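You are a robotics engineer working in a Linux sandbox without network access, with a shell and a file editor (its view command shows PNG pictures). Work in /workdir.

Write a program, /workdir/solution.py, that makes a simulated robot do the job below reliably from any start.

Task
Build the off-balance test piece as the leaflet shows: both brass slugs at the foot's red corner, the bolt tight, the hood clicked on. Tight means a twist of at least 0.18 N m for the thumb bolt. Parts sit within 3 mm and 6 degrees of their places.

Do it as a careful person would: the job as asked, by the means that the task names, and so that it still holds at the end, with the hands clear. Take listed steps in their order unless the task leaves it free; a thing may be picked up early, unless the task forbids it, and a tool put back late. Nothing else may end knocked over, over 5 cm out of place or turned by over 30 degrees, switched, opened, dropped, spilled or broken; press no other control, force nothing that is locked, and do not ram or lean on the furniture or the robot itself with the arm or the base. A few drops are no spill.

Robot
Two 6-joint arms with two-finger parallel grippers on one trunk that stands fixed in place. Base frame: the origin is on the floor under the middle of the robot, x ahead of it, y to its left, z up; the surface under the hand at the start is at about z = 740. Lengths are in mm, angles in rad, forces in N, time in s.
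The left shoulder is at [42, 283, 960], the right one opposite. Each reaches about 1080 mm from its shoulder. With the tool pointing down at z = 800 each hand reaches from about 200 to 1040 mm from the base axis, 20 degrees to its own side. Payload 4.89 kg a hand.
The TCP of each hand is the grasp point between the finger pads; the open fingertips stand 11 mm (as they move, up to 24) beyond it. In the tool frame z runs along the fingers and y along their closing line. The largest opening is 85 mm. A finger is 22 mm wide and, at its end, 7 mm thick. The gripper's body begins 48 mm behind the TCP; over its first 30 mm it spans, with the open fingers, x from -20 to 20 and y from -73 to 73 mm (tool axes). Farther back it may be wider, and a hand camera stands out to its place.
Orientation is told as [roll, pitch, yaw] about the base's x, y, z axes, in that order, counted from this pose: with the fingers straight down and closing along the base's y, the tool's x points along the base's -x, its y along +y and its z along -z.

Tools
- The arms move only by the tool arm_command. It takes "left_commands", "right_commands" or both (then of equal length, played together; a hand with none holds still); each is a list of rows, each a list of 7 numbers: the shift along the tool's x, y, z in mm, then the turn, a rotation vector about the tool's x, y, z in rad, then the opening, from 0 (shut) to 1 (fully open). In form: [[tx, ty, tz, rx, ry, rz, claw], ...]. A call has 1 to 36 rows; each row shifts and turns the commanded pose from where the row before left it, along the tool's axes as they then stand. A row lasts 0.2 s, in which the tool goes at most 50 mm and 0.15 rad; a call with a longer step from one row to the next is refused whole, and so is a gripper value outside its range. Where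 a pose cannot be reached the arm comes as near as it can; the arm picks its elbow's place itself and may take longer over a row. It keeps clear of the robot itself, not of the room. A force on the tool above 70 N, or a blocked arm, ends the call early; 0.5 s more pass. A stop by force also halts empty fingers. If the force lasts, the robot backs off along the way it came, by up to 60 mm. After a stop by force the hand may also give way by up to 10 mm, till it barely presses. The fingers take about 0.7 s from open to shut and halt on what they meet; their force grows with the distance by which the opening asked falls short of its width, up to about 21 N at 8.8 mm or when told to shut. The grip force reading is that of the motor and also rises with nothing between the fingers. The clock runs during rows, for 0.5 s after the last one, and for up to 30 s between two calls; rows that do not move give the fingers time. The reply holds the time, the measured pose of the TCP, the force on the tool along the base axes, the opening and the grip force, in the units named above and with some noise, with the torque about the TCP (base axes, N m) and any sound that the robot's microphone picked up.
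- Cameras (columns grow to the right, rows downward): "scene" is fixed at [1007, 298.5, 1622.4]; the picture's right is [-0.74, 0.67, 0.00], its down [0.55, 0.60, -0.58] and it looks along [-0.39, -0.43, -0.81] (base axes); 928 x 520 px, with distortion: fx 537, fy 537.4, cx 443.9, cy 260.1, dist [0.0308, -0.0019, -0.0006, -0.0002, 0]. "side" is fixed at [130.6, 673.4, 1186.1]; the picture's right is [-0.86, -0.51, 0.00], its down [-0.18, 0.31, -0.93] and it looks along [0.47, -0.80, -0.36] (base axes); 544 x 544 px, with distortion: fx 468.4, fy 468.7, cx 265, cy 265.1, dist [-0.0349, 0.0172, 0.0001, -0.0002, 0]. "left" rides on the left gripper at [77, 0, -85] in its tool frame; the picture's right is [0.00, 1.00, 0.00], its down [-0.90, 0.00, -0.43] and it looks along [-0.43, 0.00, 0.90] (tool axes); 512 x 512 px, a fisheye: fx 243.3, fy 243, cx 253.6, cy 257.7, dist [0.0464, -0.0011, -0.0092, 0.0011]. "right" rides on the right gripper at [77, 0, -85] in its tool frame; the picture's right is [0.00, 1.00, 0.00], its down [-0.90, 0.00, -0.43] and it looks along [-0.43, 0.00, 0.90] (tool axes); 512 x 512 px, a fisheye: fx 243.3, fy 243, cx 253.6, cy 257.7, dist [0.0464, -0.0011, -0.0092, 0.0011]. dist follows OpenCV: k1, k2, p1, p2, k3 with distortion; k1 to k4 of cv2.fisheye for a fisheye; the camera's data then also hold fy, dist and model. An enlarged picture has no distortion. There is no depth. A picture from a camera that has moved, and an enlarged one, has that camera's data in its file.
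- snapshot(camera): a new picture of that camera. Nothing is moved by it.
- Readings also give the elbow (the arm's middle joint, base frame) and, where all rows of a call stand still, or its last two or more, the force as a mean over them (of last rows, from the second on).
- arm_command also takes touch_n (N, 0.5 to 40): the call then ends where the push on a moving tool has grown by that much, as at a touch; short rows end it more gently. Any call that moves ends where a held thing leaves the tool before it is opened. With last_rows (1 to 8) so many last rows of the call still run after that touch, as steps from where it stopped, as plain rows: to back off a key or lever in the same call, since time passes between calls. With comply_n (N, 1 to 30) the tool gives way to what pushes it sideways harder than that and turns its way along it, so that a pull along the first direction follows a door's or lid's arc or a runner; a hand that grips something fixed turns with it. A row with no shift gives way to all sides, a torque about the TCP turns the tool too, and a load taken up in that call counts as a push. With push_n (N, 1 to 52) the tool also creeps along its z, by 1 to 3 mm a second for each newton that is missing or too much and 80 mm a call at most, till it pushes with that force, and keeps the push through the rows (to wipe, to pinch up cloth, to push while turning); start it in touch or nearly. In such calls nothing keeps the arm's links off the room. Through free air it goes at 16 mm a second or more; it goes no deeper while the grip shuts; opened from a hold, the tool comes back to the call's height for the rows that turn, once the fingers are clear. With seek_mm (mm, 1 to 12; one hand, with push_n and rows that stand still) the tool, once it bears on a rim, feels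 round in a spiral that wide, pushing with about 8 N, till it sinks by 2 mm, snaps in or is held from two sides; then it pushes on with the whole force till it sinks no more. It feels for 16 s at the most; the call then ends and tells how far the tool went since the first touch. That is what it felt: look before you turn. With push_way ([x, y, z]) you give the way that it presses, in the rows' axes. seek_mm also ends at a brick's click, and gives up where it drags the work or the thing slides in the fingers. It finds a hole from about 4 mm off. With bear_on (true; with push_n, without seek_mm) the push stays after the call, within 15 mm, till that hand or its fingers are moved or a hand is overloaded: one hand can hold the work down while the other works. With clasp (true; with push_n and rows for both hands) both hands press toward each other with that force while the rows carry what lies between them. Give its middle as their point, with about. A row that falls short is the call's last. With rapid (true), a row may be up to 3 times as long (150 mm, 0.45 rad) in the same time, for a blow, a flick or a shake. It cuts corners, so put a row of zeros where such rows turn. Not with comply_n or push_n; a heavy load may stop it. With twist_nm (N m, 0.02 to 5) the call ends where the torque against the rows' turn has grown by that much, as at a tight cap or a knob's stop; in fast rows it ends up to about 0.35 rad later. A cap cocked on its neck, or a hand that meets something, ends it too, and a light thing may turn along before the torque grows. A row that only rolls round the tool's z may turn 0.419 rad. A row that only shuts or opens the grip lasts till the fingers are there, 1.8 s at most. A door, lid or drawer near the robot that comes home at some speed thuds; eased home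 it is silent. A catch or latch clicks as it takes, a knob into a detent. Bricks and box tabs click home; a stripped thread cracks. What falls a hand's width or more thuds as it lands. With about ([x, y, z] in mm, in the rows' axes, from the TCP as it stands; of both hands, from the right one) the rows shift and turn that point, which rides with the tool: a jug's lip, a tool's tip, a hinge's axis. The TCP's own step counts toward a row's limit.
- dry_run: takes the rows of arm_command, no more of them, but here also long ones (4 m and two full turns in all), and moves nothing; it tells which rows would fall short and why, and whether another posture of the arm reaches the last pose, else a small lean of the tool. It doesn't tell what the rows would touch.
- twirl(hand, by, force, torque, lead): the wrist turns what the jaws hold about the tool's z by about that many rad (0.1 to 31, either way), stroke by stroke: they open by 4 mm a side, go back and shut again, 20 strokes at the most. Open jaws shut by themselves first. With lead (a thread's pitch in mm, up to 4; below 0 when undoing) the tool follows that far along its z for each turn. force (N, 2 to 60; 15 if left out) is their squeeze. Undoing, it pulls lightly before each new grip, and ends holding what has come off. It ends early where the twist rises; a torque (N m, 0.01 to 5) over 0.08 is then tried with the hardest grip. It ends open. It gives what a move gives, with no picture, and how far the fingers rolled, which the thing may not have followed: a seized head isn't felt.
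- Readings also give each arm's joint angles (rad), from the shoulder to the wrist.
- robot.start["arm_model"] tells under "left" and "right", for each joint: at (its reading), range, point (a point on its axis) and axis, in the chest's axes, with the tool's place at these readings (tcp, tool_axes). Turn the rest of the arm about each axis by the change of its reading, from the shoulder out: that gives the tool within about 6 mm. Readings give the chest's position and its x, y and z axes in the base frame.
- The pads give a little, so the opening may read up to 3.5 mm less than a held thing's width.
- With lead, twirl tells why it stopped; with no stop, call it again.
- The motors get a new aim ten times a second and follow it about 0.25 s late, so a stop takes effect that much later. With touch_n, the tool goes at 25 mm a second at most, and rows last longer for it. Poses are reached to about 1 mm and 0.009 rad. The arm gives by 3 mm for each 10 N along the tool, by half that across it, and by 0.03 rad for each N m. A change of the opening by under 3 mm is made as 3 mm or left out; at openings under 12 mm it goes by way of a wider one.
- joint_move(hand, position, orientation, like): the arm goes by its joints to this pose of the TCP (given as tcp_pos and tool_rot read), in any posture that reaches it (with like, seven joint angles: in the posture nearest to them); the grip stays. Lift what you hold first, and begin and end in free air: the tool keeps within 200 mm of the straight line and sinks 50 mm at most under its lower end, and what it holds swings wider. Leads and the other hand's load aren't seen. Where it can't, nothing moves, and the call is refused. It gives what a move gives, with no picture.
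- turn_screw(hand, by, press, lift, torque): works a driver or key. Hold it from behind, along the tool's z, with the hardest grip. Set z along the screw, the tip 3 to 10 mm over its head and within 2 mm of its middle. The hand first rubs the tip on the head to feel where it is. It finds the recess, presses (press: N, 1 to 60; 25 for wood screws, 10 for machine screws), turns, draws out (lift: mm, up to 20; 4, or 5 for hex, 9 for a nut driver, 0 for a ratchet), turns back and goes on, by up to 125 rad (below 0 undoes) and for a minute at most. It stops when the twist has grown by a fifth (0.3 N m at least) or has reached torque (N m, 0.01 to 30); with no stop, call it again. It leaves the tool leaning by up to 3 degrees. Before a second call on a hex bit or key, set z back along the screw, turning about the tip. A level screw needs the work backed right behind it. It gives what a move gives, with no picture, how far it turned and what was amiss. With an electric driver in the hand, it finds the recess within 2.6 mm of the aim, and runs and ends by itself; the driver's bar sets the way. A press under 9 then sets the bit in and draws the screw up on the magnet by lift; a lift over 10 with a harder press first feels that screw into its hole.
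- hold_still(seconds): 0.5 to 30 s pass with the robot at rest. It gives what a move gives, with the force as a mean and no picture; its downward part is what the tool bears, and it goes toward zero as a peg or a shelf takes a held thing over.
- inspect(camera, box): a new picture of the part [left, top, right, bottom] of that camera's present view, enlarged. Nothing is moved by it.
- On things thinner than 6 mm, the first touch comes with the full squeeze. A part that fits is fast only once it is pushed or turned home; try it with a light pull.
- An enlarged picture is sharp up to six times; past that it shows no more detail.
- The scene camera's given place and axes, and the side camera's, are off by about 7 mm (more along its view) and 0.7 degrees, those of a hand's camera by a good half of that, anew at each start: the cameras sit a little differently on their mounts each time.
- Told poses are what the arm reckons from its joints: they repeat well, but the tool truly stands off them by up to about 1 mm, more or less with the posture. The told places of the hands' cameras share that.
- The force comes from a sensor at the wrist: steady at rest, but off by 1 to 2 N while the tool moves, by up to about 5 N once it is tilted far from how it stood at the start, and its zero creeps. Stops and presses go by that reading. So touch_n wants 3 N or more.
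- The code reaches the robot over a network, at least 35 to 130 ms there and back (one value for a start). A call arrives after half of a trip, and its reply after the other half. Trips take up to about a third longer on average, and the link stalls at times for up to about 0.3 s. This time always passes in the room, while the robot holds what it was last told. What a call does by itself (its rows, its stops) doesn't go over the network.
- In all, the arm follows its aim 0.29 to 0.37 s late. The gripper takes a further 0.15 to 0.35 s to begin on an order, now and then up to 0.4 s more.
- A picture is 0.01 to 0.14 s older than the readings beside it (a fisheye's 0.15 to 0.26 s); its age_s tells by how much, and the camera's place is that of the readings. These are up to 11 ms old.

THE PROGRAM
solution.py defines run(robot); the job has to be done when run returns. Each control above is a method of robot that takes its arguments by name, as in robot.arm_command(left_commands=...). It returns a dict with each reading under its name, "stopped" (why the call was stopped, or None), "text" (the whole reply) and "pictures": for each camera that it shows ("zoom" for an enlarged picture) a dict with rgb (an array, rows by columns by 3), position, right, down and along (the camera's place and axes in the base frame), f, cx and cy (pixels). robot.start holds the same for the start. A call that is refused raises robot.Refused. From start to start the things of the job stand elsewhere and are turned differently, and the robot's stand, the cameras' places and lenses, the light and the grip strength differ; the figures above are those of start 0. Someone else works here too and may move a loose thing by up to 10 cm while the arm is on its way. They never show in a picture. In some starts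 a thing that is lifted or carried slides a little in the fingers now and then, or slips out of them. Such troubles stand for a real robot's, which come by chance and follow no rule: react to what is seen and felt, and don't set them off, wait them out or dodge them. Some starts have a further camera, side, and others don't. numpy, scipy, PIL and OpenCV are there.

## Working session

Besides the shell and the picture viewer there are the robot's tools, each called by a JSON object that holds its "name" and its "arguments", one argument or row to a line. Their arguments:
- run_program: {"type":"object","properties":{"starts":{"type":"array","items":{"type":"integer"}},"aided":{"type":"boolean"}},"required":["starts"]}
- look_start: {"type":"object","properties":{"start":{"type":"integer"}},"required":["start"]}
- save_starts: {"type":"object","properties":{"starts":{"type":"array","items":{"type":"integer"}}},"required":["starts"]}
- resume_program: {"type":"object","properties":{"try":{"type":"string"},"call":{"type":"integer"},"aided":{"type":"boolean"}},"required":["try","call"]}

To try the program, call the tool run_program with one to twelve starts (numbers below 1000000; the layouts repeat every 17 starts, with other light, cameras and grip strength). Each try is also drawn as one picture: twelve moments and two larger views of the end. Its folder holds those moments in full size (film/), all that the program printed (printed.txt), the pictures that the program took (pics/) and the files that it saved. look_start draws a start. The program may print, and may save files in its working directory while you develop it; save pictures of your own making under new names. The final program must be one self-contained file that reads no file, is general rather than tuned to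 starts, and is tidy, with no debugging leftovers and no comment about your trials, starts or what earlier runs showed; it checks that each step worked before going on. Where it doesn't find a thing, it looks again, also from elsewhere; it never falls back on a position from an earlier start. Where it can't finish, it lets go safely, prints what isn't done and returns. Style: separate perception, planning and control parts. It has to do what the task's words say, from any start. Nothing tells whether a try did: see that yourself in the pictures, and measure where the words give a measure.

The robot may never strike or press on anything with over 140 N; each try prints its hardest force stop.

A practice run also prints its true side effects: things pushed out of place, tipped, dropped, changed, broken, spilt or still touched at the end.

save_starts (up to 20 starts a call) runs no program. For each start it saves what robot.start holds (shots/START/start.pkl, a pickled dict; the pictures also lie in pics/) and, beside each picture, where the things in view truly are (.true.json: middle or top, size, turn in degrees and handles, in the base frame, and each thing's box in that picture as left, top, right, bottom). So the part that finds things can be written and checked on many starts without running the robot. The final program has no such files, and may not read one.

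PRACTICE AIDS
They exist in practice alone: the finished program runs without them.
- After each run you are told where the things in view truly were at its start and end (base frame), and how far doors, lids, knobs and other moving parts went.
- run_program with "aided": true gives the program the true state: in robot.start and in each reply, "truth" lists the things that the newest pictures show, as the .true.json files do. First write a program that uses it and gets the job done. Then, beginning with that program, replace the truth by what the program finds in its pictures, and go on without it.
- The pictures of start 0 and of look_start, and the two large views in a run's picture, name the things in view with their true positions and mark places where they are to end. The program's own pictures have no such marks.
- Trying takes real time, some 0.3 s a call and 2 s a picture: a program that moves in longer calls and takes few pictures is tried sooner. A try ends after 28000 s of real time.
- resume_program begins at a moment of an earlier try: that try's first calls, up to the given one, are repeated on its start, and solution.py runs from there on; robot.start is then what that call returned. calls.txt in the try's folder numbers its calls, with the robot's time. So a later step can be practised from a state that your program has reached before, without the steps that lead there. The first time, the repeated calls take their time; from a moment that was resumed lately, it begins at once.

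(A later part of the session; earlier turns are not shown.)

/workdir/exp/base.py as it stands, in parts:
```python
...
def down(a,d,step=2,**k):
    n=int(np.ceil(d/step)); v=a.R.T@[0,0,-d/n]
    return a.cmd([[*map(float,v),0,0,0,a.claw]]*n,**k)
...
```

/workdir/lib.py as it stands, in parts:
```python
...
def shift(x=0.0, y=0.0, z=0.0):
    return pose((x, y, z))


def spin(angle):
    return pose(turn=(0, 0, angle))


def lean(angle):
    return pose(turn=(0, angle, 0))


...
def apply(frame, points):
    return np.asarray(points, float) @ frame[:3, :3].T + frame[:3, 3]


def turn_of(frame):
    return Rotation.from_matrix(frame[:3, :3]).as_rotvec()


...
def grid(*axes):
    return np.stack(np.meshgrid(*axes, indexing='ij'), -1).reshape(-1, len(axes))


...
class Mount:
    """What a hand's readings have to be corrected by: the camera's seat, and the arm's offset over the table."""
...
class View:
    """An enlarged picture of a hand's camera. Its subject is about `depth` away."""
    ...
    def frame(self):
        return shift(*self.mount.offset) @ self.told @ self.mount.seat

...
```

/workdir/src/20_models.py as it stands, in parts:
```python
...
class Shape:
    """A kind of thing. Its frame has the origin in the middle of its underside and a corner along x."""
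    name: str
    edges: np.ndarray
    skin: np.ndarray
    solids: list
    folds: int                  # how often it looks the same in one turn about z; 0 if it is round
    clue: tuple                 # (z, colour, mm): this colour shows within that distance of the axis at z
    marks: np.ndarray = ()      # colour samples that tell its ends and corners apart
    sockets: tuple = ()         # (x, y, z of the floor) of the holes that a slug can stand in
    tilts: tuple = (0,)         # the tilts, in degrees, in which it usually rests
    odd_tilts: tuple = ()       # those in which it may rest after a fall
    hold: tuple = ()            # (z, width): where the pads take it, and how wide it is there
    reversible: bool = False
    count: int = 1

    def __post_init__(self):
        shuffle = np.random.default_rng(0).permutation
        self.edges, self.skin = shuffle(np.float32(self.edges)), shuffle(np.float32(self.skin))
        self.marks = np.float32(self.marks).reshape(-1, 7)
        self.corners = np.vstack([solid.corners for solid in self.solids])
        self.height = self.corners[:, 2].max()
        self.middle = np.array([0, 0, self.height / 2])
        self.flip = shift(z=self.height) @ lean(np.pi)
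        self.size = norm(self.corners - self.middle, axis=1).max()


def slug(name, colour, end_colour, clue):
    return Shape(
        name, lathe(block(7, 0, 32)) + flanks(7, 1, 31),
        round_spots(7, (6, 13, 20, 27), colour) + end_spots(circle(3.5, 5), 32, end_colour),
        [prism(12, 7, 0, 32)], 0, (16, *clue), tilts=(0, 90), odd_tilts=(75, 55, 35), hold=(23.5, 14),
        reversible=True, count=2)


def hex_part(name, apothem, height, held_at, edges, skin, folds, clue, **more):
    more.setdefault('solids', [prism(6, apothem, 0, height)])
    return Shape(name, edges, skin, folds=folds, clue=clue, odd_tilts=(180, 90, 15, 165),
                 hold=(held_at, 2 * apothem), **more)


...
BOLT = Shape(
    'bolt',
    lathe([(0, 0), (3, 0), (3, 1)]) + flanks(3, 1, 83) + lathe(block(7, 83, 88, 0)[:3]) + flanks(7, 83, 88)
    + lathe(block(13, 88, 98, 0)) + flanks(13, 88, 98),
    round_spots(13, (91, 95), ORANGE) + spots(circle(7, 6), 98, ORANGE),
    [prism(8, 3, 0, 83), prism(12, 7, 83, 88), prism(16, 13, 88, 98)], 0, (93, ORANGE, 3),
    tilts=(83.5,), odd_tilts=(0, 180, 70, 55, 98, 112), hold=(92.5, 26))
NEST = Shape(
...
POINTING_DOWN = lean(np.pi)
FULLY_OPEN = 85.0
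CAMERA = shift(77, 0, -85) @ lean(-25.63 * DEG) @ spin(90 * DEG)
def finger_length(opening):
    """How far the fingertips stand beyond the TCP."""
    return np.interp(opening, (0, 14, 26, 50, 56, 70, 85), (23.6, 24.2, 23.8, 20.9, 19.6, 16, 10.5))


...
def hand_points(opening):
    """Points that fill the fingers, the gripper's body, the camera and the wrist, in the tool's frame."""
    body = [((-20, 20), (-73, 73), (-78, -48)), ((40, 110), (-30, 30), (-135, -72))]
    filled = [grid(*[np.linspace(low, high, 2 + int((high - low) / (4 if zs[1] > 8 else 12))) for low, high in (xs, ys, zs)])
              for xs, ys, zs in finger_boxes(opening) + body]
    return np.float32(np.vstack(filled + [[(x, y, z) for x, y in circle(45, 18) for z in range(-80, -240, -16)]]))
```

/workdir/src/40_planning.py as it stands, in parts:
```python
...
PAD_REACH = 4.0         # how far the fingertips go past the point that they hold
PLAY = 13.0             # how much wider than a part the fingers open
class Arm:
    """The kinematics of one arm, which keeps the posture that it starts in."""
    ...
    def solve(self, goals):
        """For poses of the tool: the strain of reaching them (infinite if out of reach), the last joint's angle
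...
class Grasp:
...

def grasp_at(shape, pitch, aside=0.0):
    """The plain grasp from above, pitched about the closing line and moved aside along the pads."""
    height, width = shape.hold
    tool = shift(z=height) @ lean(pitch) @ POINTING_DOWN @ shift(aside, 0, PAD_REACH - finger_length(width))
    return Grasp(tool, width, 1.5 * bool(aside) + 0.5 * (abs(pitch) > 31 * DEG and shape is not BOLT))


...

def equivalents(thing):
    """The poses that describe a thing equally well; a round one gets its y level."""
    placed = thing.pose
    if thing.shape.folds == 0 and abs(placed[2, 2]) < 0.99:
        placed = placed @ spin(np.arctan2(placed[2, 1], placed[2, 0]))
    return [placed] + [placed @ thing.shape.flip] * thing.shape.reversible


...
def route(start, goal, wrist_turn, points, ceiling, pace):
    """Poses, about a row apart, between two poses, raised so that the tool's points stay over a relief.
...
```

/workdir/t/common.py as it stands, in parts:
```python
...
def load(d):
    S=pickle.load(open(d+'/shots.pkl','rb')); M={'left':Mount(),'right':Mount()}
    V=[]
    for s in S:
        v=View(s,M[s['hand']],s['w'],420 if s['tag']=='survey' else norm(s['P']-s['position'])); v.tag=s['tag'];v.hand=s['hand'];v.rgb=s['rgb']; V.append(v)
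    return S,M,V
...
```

View /workdir/pics/m.png

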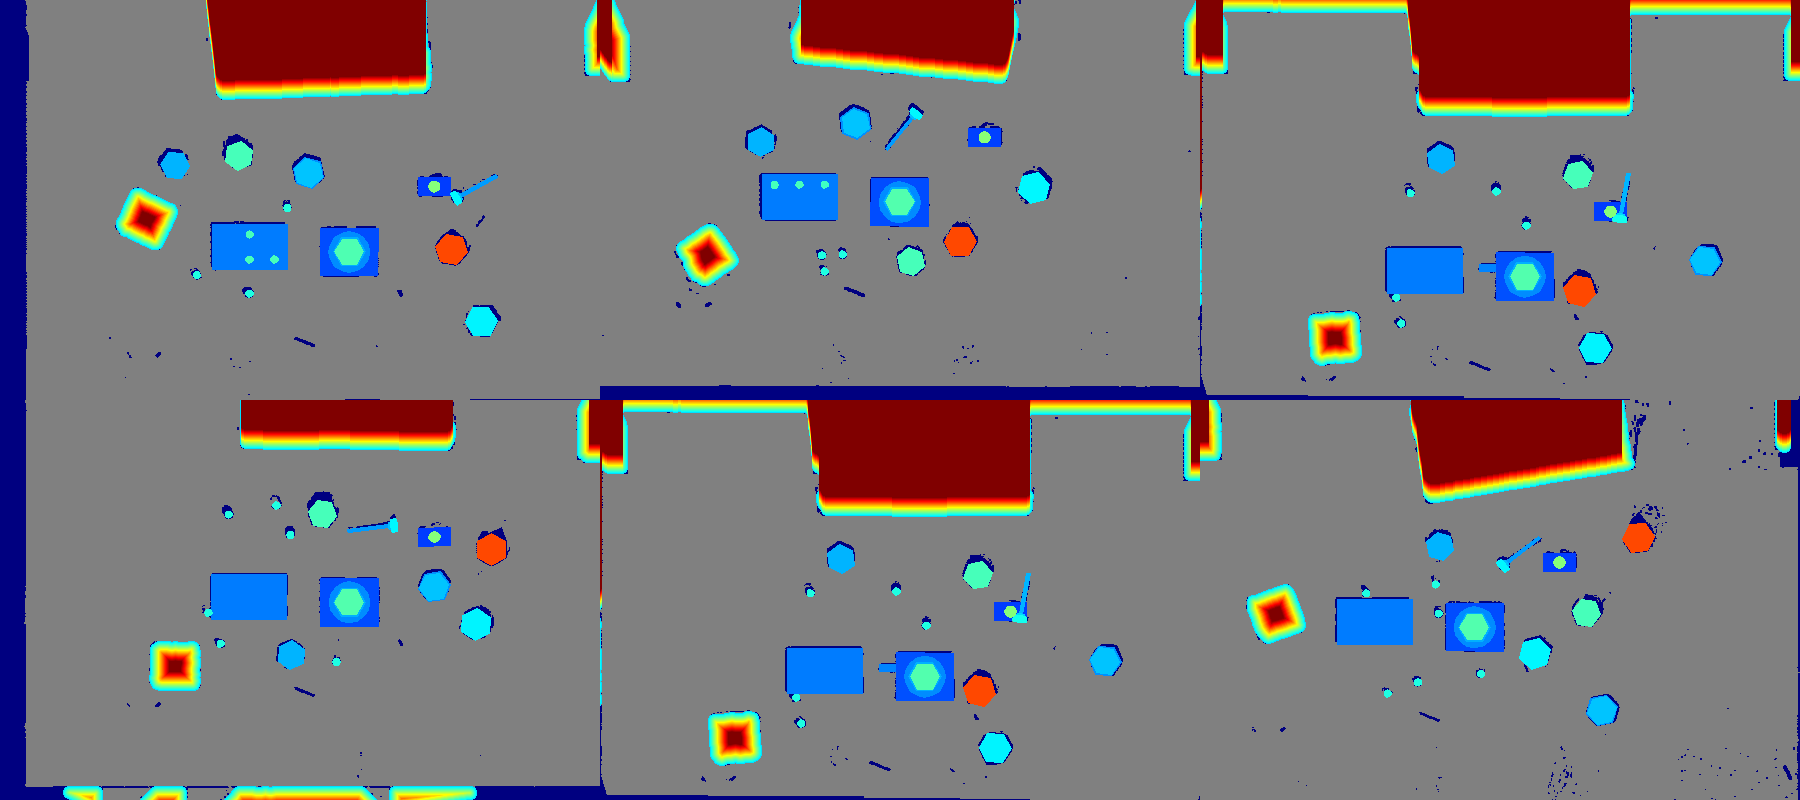

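```bash
cd /workdir; python - <<'E'
p='src/20_models.py'; s=open(p).read()
s=s.replace("    hold: tuple = ()            # (z, width): where the pads take it, and how wide it is there","    holds: tuple = ()           # (z, width) of the places where the pads can take it, the best first")
s=s.replace("hold=(23.5, 14),","holds=[(23.5, 14)],").replace("hold=(held_at, 2 * apothem)","holds=[(held_at, 2 * apothem)]").replace("hold=(92.5, 26)","holds=[(92.5, 26), (55, 6), (30, 6)]")
open(p,'w').write(s)
p='src/40_planning.py'; s=open(p).read()
a=s.index("def grasp_at("); b=s.index("def equivalents(")
s=s[:a]+'''def pinch(point, turn, width, aside=0.0):
    """The tool's pose that holds a point between the ends of its pads."""
    return shift(*point) @ turn @ POINTING_DOWN @ shift(aside, 0, PAD_REACH - finger_length(width))


def grasps(shape):
    """The grasps across a part's sides, across its corners and over its ends, up to turns about its axis."""
    found = []
    for pitch, aside in grid(np.arange(-180, 180, 15), (0, -7, 7)):
        cost = 1.5 * bool(aside) + 0.5 * (abs(pitch) > 30 and shape is not BOLT)
        for rank, (z, width) in enumerate(shape.holds):
            found.append(Grasp(pinch((0, 0, z), lean(pitch * DEG), width, aside), width, cost + rank))
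            if shape.folds:
                turn, width = spin(30 * DEG) @ lean(pitch * DEG), width / np.cos(30 * DEG)
                found.append(Grasp(pinch((0, 0, z), turn, width, aside), width, cost + 2))
        if shape.height < 40 and pitch % 90 == 0:
            turn = spin(pitch * DEG) @ lean(np.pi / 2) @ spin(np.pi / 2)
            found.append(Grasp(pinch(shape.middle, turn, shape.height, aside), shape.height, cost + 4))
    return found


'''+s[b:]
open(p,'w').write(s)
E
cat > src/50_control.py <<'E'


# ======================================================================================================================
# Control
# ======================================================================================================================

FISHEYE_FOCAL, PICTURE_SIZE = 245.0, 512
FREE_PACE, LADEN_PACE, FEELING_PACE = 45.0, 30.0, 2.5      # mm a row
TIGHT = 0.28                                                # N m, well over the 0.18 that the bolt needs


class Mishap(Exception):
    """A step went wrong in a way that another try may mend."""


class Lost(Mishap):
    """A part is not in the fingers, or not where it was thought to be."""


class Hand:
    """One arm with its gripper and camera."""

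    def __init__(self, robot, side):
        self.robot, self.side = robot, side
        self.arm, self.mount = Arm(side, robot.start), Mount()
        self.reply, self.opening = robot.start, FULLY_OPEN
        self.load = self.grasp = None

    def reading(self, name):
        return np.array(self.reply[f'{self.side}_{name}'])

    @property
    def pose(self):
        turn = Rotation.from_euler('xyz', self.reading('tool_rot')).as_rotvec()
        return pose(self.reading('tcp_pos') + self.mount.offset, turn) @ POINTING_DOWN

    @property
    def width(self):
        return float(self.reading('grip_width'))

    @property
    def load_pose(self):
        return self.pose @ inv(self.grasp.tool)

    @property
    def points(self):
        """Points of the hand and of what it holds, in the tool's frame."""
        points = hand_points(round(self.width))
        if self.load:
            corners = self.load.shape.corners
            points = np.vstack([points, np.float32(apply(inv(self.grasp.tool), np.vstack([corners, corners.mean(0)])))])
        return points

    def run(self, rows, **options):
        """Plays rows of shift and turn. Returns why they were stopped, or None."""
        rows = [[*map(float, row), self.opening / FULLY_OPEN] for row in rows]
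        for first in range(0, len(rows), 36):
            self.reply = self.robot.arm_command(**{f'{self.side}_commands': rows[first:first + 36]}, **options)
            if self.load and (abs(self.width - self.grasp.width) > 4 or 'left the tool' in str(self.reply['stopped'])):
                name, self.load = self.load.shape.name, None
                raise Lost(f'the {name} is not in the fingers')
            if self.reply['stopped']:
                return self.reply['stopped']
        return None

    def rows_through(self, poses, pace):
        """Rows that lead through the poses; a pose that is given twice makes a row that stands still."""
        rows, here = [], self.pose
        for there in poses:
            way, turn = (inv(here) @ there)[:3, 3], turn_of(inv(here) @ there)
            count = int(max(norm(way) / pace, norm(turn) / 0.145)) + 1
            rows += [np.r_[way @ pose(turn=turn * k / count)[:3, :3], turn] / count for k in range(count)]
            here = there
        return rows

    def go(self, *poses, pace=FREE_PACE):
        """Moves through free air and comes to rest."""
        stopped = self.run(self.rows_through([*poses, poses[-1], poses[-1]], pace))
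        if stopped or norm((self.pose - poses[-1])[:3, 3]) > 8 or norm(turn_of(inv(self.pose) @ poses[-1])) > 0.06:
            raise Mishap(f'the {self.side} hand did not get to its place ({stopped or "out of reach"})')

    def travel(self, goal, ceiling):
        """Goes up, across and down to a pose, keeping over a relief."""
        wrist_turn = self.arm.solve(goal[None])[1][0] - self.arm.sense * self.reading('joint angles')[-1]
        pace = LADEN_PACE if self.load else FREE_PACE
        poses = route(self.pose, goal, wrist_turn, self.points, ceiling, pace)
        self.go(poses[0], *poses, poses[-1], goal, pace=pace + 3)

    def feel(self, goal, force, pace=FEELING_PACE, **options):
        """Moves toward a pose until the hand meets that force. Returns whether it did."""
        return bool(self.run(self.rows_through([goal], pace), touch_n=force, **options))

    def press(self, force, rows=3, **options):
        """Presses straight down."""
        self.run(np.zeros((rows, 6)), push_n=force, push_way=(-self.pose[2, :3]).tolist(), **options)

    def set_fingers(self, opening):
        self.opening = min(opening, FULLY_OPEN)
        self.run(np.zeros((1, 6)))

    def take(self, thing, grasp):
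        self.set_fingers(0)
        self.load, self.grasp = thing, grasp
        self.run(np.zeros((1, 6)))

    def let_go(self):
        self.load = None
        self.set_fingers(self.grasp.width + PLAY)

    def look(self, point, radius):
        """An enlarged picture of what lies within a radius of a point."""
        x, y, z = apply(inv(self.pose @ self.mount_free_camera()), point)
        off_axis, distance = np.hypot(x, y) + 1e-6, norm((x, y, z))
        middle = PICTURE_SIZE / 2 + FISHEYE_FOCAL * np.arctan2(off_axis, z) * np.array([x, y]) / off_axis
        half = np.clip(FISHEYE_FOCAL * np.arctan2(radius, distance), 43, 140)
        middle = middle.clip(half + 60, PICTURE_SIZE - half - 60)
        reply = self.robot.inspect(camera=self.side, box=[int(edge) for edge in np.r_[middle - half, middle + half]])
        return View(reply['pictures']['zoom'], self.mount, self.width, z)

    def mount_free_camera(self):
        return CAMERA @ self.mount.seat

    def turn_tight(self):
        """Turns what is between the fingers clockwise for some turns. Returns whether it came to a stop."""
        self.reply = self.robot.twirl(hand=self.side, by=16, force=15, torque=TIGHT, lead=1.0)
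        self.opening = self.width
        return bool(self.reply['stopped'])

    def try_twist(self):
        """The greatest torque, up to a little over TIGHT, that a short clockwise turn of the shut fingers meets."""
        self.run(np.zeros((3, 6)))
        slack, greatest = self.reading('ft_torque')[2], 0.0
        for _ in range(14):
            self.run([(0, 0, 0, 0, 0, 0.015), np.zeros(6), np.zeros(6)])
            greatest = max(greatest, self.reading('ft_torque')[2] - slack)
            if greatest >= TIGHT:
                break
        return greatest
E
sed -i 's/self.pose @ self.mount_free_camera()/self.pose @ CAMERA @ self.mount.seat/' src/50_control.py
python - <<'E'
p='/workdir/src/50_control.py'; s=open(p).read()
s=s.replace("    def mount_free_camera(self):\n        return CAMERA @ self.mount.seat\n\n","")
open(p,'w').write(s)
E
grep -n -A3 "turn \|twist" runs/007_start0/printed.txt | head -60; grep -n "down\|push\|bottom" runs/005_start0/printed.txt runs/007_start0/printed.txt | cut -c1-220 | head -40
```

```text
3:['t: 424.3', 'right_tcp_pos: [645.4, 50.1, 883.7]', 'right_tool_rot: [-0.014, -0.004, -0.011]', 'right_ft_force: [0.8, 0.5, 0.5]', 'right_mean force: [0.79, 0.45, 0.37]', 'right_ft_torque: [-0.08, 0.15, 0.02]', 'right_grip_width: 38.8', 'right_gripper_force: 0.0', 'fingers rolled: 13.561', 'strokes: 7', 'stopped: the twist at the wrist rose to the torque asked for'] the twist at the wrist rose to the torque asked for
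4-   truth [([645.0, 50.0, 821.0], 142.0, 0)]
5-grip [645.4  50.2 883.8] F [0.7, 0.5, 0.4] T [-0.03, 0.11, 0.02] w 26.0 20.9 t 425.8  []
6-still [645.4  50.2 883.8] F [0.8, 0.6, 0.6] T [-0.05, 0.13, 0.02] w 26.0 21.3 t 427.0  []
7:turn [645.5  50.1 883.8] F [0.9, 0.6, 0.5] T [-0.08, 0.11, 0.05] w 26.0 21.5 t 428.4  []
8-[-0.014, -0.004, -0.018]
9:turn [645.4  50.1 883.8] F [0.3, 0.5, 0.5] T [-0.07, 0.07, 0.04] w 26.0 20.7 t 429.8  []
10-[-0.014, -0.004, -0.032]
11:turn [645.4  50.1 883.8] F [0.5, 0.6, 0.7] T [-0.08, 0.12, 0.04] w 26.0 20.5 t 431.2  []
12-[-0.014, -0.004, -0.038]
13:turn [645.5  50.2 883.8] F [0.5, 0.3, 0.7] T [-0.02, 0.11, 0.05] w 26.0 20.8 t 432.6  []
14-[-0.014, -0.004, -0.047]
15:turn [645.5  50.2 883.8] F [0.5, 0.3, 0.5] T [-0.04, 0.09, 0.14] w 26.0 21.0 t 434.0  []
16-[-0.014, -0.004, -0.054]
17:turn [645.5  50.2 883.8] F [0.3, 0.0, 0.7] T [0.02, 0.08, 0.13] w 26.0 21.2 t 435.4  []
18-[-0.012, -0.004, -0.069]
19-open [645.4  50.2 883.7] F [0.1, 0.0, 0.5] T [0.0, 0.03, 0.02] w 39.6 0.0 t 436.8  []
20-right go [645.  50. 950.] err [-0.8  0.1 -0.1] [-0.    -0.003 -0.002] F [0.4, 0.5, 0.0] w 39.6 t 438.2 real 1.4 
--
26:bottom 849.6 ['t: 459.0', "right joints allow a turn about the tool's z of: [5.061, -0.873]"]
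27-push [645.1  49.9 877.2] F [-0.2, -0.1, 5.0] T [-0.07, 0.09, 0.0] w 56.0 20.9 t 460.0  []
28:bottom 849.6 ['t: 460.0', "right joints allow a turn about the tool's z of: [5.061, -0.873]"]
29-push [645.2  49.9 877.1] F [-0.6, -0.2, 6.7] T [-0.08, 0.06, 0.0] w 56.0 21.1 t 461.0  []
30:bottom 849.5 ['t: 461.0', "right joints allow a turn about the tool's z of: [5.061, -0.873]"]
31-push [645.2  50.  877. ] F [-0.9, -0.7, 9.4] T [-0.04, 0.13, 0.0] w 56.0 20.5 t 462.0  []
32:bottom 849.4 ['t: 462.0', "right joints allow a turn about the tool's z of: [5.061, -0.873]"]
33-push [645.3  50.  877. ] F [-1.4, -1.3, 10.8] T [-0.07, 0.11, -0.01] w 56.0 20.8 t 463.0  []
34:bottom 849.4 ['t: 463.0', "right joints allow a turn about the tool's z of: [5.061, -0.873]"]
35-push [645.4  50.1 876.9] F [-1.7, -1.7, 12.8] T [-0.03, 0.09, -0.01] w 56.0 21.0 t 464.0  []
36:bottom 849.3 ['t: 464.0', "right joints allow a turn about the tool's z of: [5.061, -0.873]"]
37-push [645.1  50.1 876.1] F [-2.3, -1.8, 12.9] T [-0.11, 0.15, 0.02] w 56.0 21.6 t 465.0  [('heard', 'snap')]
38:bottom 848.5 ['t: 465.0', "right joints allow a turn about the tool's z of: [5.061, -0.873]", 'heard: snap']
39-push [645.1  50.1 876.1] F [-2.3, -1.7, 15.0] T [-0.15, 0.23, 0.04] w 56.0 20.8 t 466.0  []
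40:bottom 848.5 ['t: 466.0', "right joints allow a turn about the tool's z of: [5.061, -0.873]"]
41-   truth [([645.0, 50.0, 862.0], -90.0, 0)]
42- fly [645.  50. 950.] err [ 0.1  0.2 -7.2]
43-   truth [([645.0, 50.0, 862.0], -90.0, 0)]
runs/005_start0/printed.txt:3: down [645.3  34.3 802.8] F [-0.8, 0.2, 0.5] T [-0.02, -0.08, 0.01] w 14.0 21.0 t 21.8 stopped in row 9 (left hand): the force on the tool changed by as much []
runs/005_start0/printed.txt:7: down [659.5  57.6 819.8] F [-1.7, 0.0, 0.4] T [0.05, -0.13, 0.0] w 14.0 20.8 t 42.8 stopped in row 5 (left hand): the force on the tool changed by as much []
runs/005_start0/printed.txt:11: down [632.7  58.3 819.6] F [-1.8, -0.4, 0.0] T [-0.05, -0.11, 0.0] w 14.0 21.2 t 61.8 stopped in row 5 (left hand): the force on the tool changed by as much []
runs/005_start0/printed.txt:16: down [645.3  49.9 813.9] F [0.8, 0.4, 1.8] T [-0.05, 0.09, 0.01] w 50.4 20.8 t 90.1 stopped in row 10 (right hand): the force on the tool changed by as mu []
runs/005_start0/printed.txt:24: down [645.4  33.8 838.5] F [-1.3, -0.2, 1.5] T [0.04, -0.19, 0.01] w 0.0 11.2 t 118.2 stopped in row 9 (left hand): the force on the tool changed by as much []
runs/005_start0/printed.txt:28: down [658.   57.3 840.2] F [-1.0, 0.1, 1.3] T [-0.05, -0.18, 0.0] w 13.6 21.2 t 139.8 stopped in row 9 (left hand): the force on the tool changed by as much []
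runs/005_start0/printed.txt:32: down [631.8  57.8 856.6] F [-0.4, -0.6, -0.1] T [0.07, -0.05, 0.0] w 13.6 20.7 t 161.6 stopped in row 4 (left hand): the force on the tool changed by as much []
runs/005_start0/printed.txt:37: down [645.5  49.7 840.2] F [-0.9, 0.2, 1.4] T [-0.03, -0.15, 0.0] w 50.0 20.7 t 184.7 stopped in row 9 (left hand): the force on the tool changed by as much []
runs/005_start0/printed.txt:42: down [645.2  50.2 833. ] F [0.8, -0.1, 0.7] T [0.02, 0.04, 0.01] w 56.0 20.3 t 217.3 stopped in row 30 (right hand): the force on the tool changed by as mu []
runs/005_start0/printed.txt:47: down [645.2  50.1 861.4] F [0.7, 0.1, 1.2] T [0.0, 0.06, 0.02] w 56.0 20.8 t 240.9 stopped in row 6 (right hand): the force on the tool changed by as muc []
runs/007_start0/printed.txt:23:down [645.1  49.8 877.3] F [-0.3, 0.0, 1.7] T [-0.02, 0.04, 0.0] w 56.0 20.5 t 458.0 stopped in row 13 (right hand): the force on the tool changed by as mu []
runs/007_start0/printed.txt:24:bottom 849.6999999999999
runs/007_start0/printed.txt:25:push [645.1  49.8 877.2] F [-0.2, 0.0, 2.8] T [-0.04, 0.05, 0.01] w 56.0 20.6 t 459.0  []
runs/007_start0/printed.txt:26:bottom 849.6 ['t: 459.0', "right joints allow a turn about the tool's z of: [5.061, -0.873]"]
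runs/007_start0/printed.txt:27:push [645.1  49.9 877.2] F [-0.2, -0.1, 5.0] T [-0.07, 0.09, 0.0] w 56.0 20.9 t 460.0  []
runs/007_start0/printed.txt:28:bottom 849.6 ['t: 460.0', "right joints allow a turn about the tool's z of: [5.061, -0.873]"]
runs/007_start0/printed.txt:29:push [645.2  49.9 877.1] F [-0.6, -0.2, 6.7] T [-0.08, 0.06, 0.0] w 56.0 21.1 t 461.0  []
runs/007_start0/printed.txt:30:bottom 849.5 ['t: 461.0', "right joints allow a turn about the tool's z of: [5.061, -0.873]"]
runs/007_start0/printed.txt:31:push [645.2  50.  877. ] F [-0.9, -0.7, 9.4] T [-0.04, 0.13, 0.0] w 56.0 20.5 t 462.0  []
runs/007_start0/printed.txt:32:bottom 849.4 ['t: 462.0', "right joints allow a turn about the tool's z of: [5.061, -0.873]"]
runs/007_start0/printed.txt:33:push [645.3  50.  877. ] F [-1.4, -1.3, 10.8] T [-0.07, 0.11, -0.01] w 56.0 20.8 t 463.0  []
runs/007_start0/printed.txt:34:bottom 849.4 ['t: 463.0', "right joints allow a turn about the tool's z of: [5.061, -0.873]"]
runs/007_start0/printed.txt:35:push [645.4  50.1 876.9] F [-1.7, -1.7, 12.8] T [-0.03, 0.09, -0.01] w 56.0 21.0 t 464.0  []
runs/007_start0/printed.txt:36:bottom 849.3 ['t: 464.0', "right joints allow a turn about the tool's z of: [5.061, -0.873]"]
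runs/007_start0/printed.txt:37:push [645.1  50.1 876.1] F [-2.3, -1.8, 12.9] T [-0.11, 0.15, 0.02] w 56.0 21.6 t 465.0  [('heard', 'snap')]
runs/007_start0/printed.txt:38:bottom 848.5 ['t: 465.0', "right joints allow a turn about the tool's z of: [5.061, -0.873]", 'heard: snap']
runs/007_start0/printed.txt:39:push [645.1  50.1 876.1] F [-2.3, -1.7, 15.0] T [-0.15, 0.23, 0.04] w 56.0 20.8 t 466.0  []
runs/007_start0/printed.txt:40:bottom 848.5 ['t: 466.0', "right joints allow a turn about the tool's z of: [5.061, -0.873]"]
```

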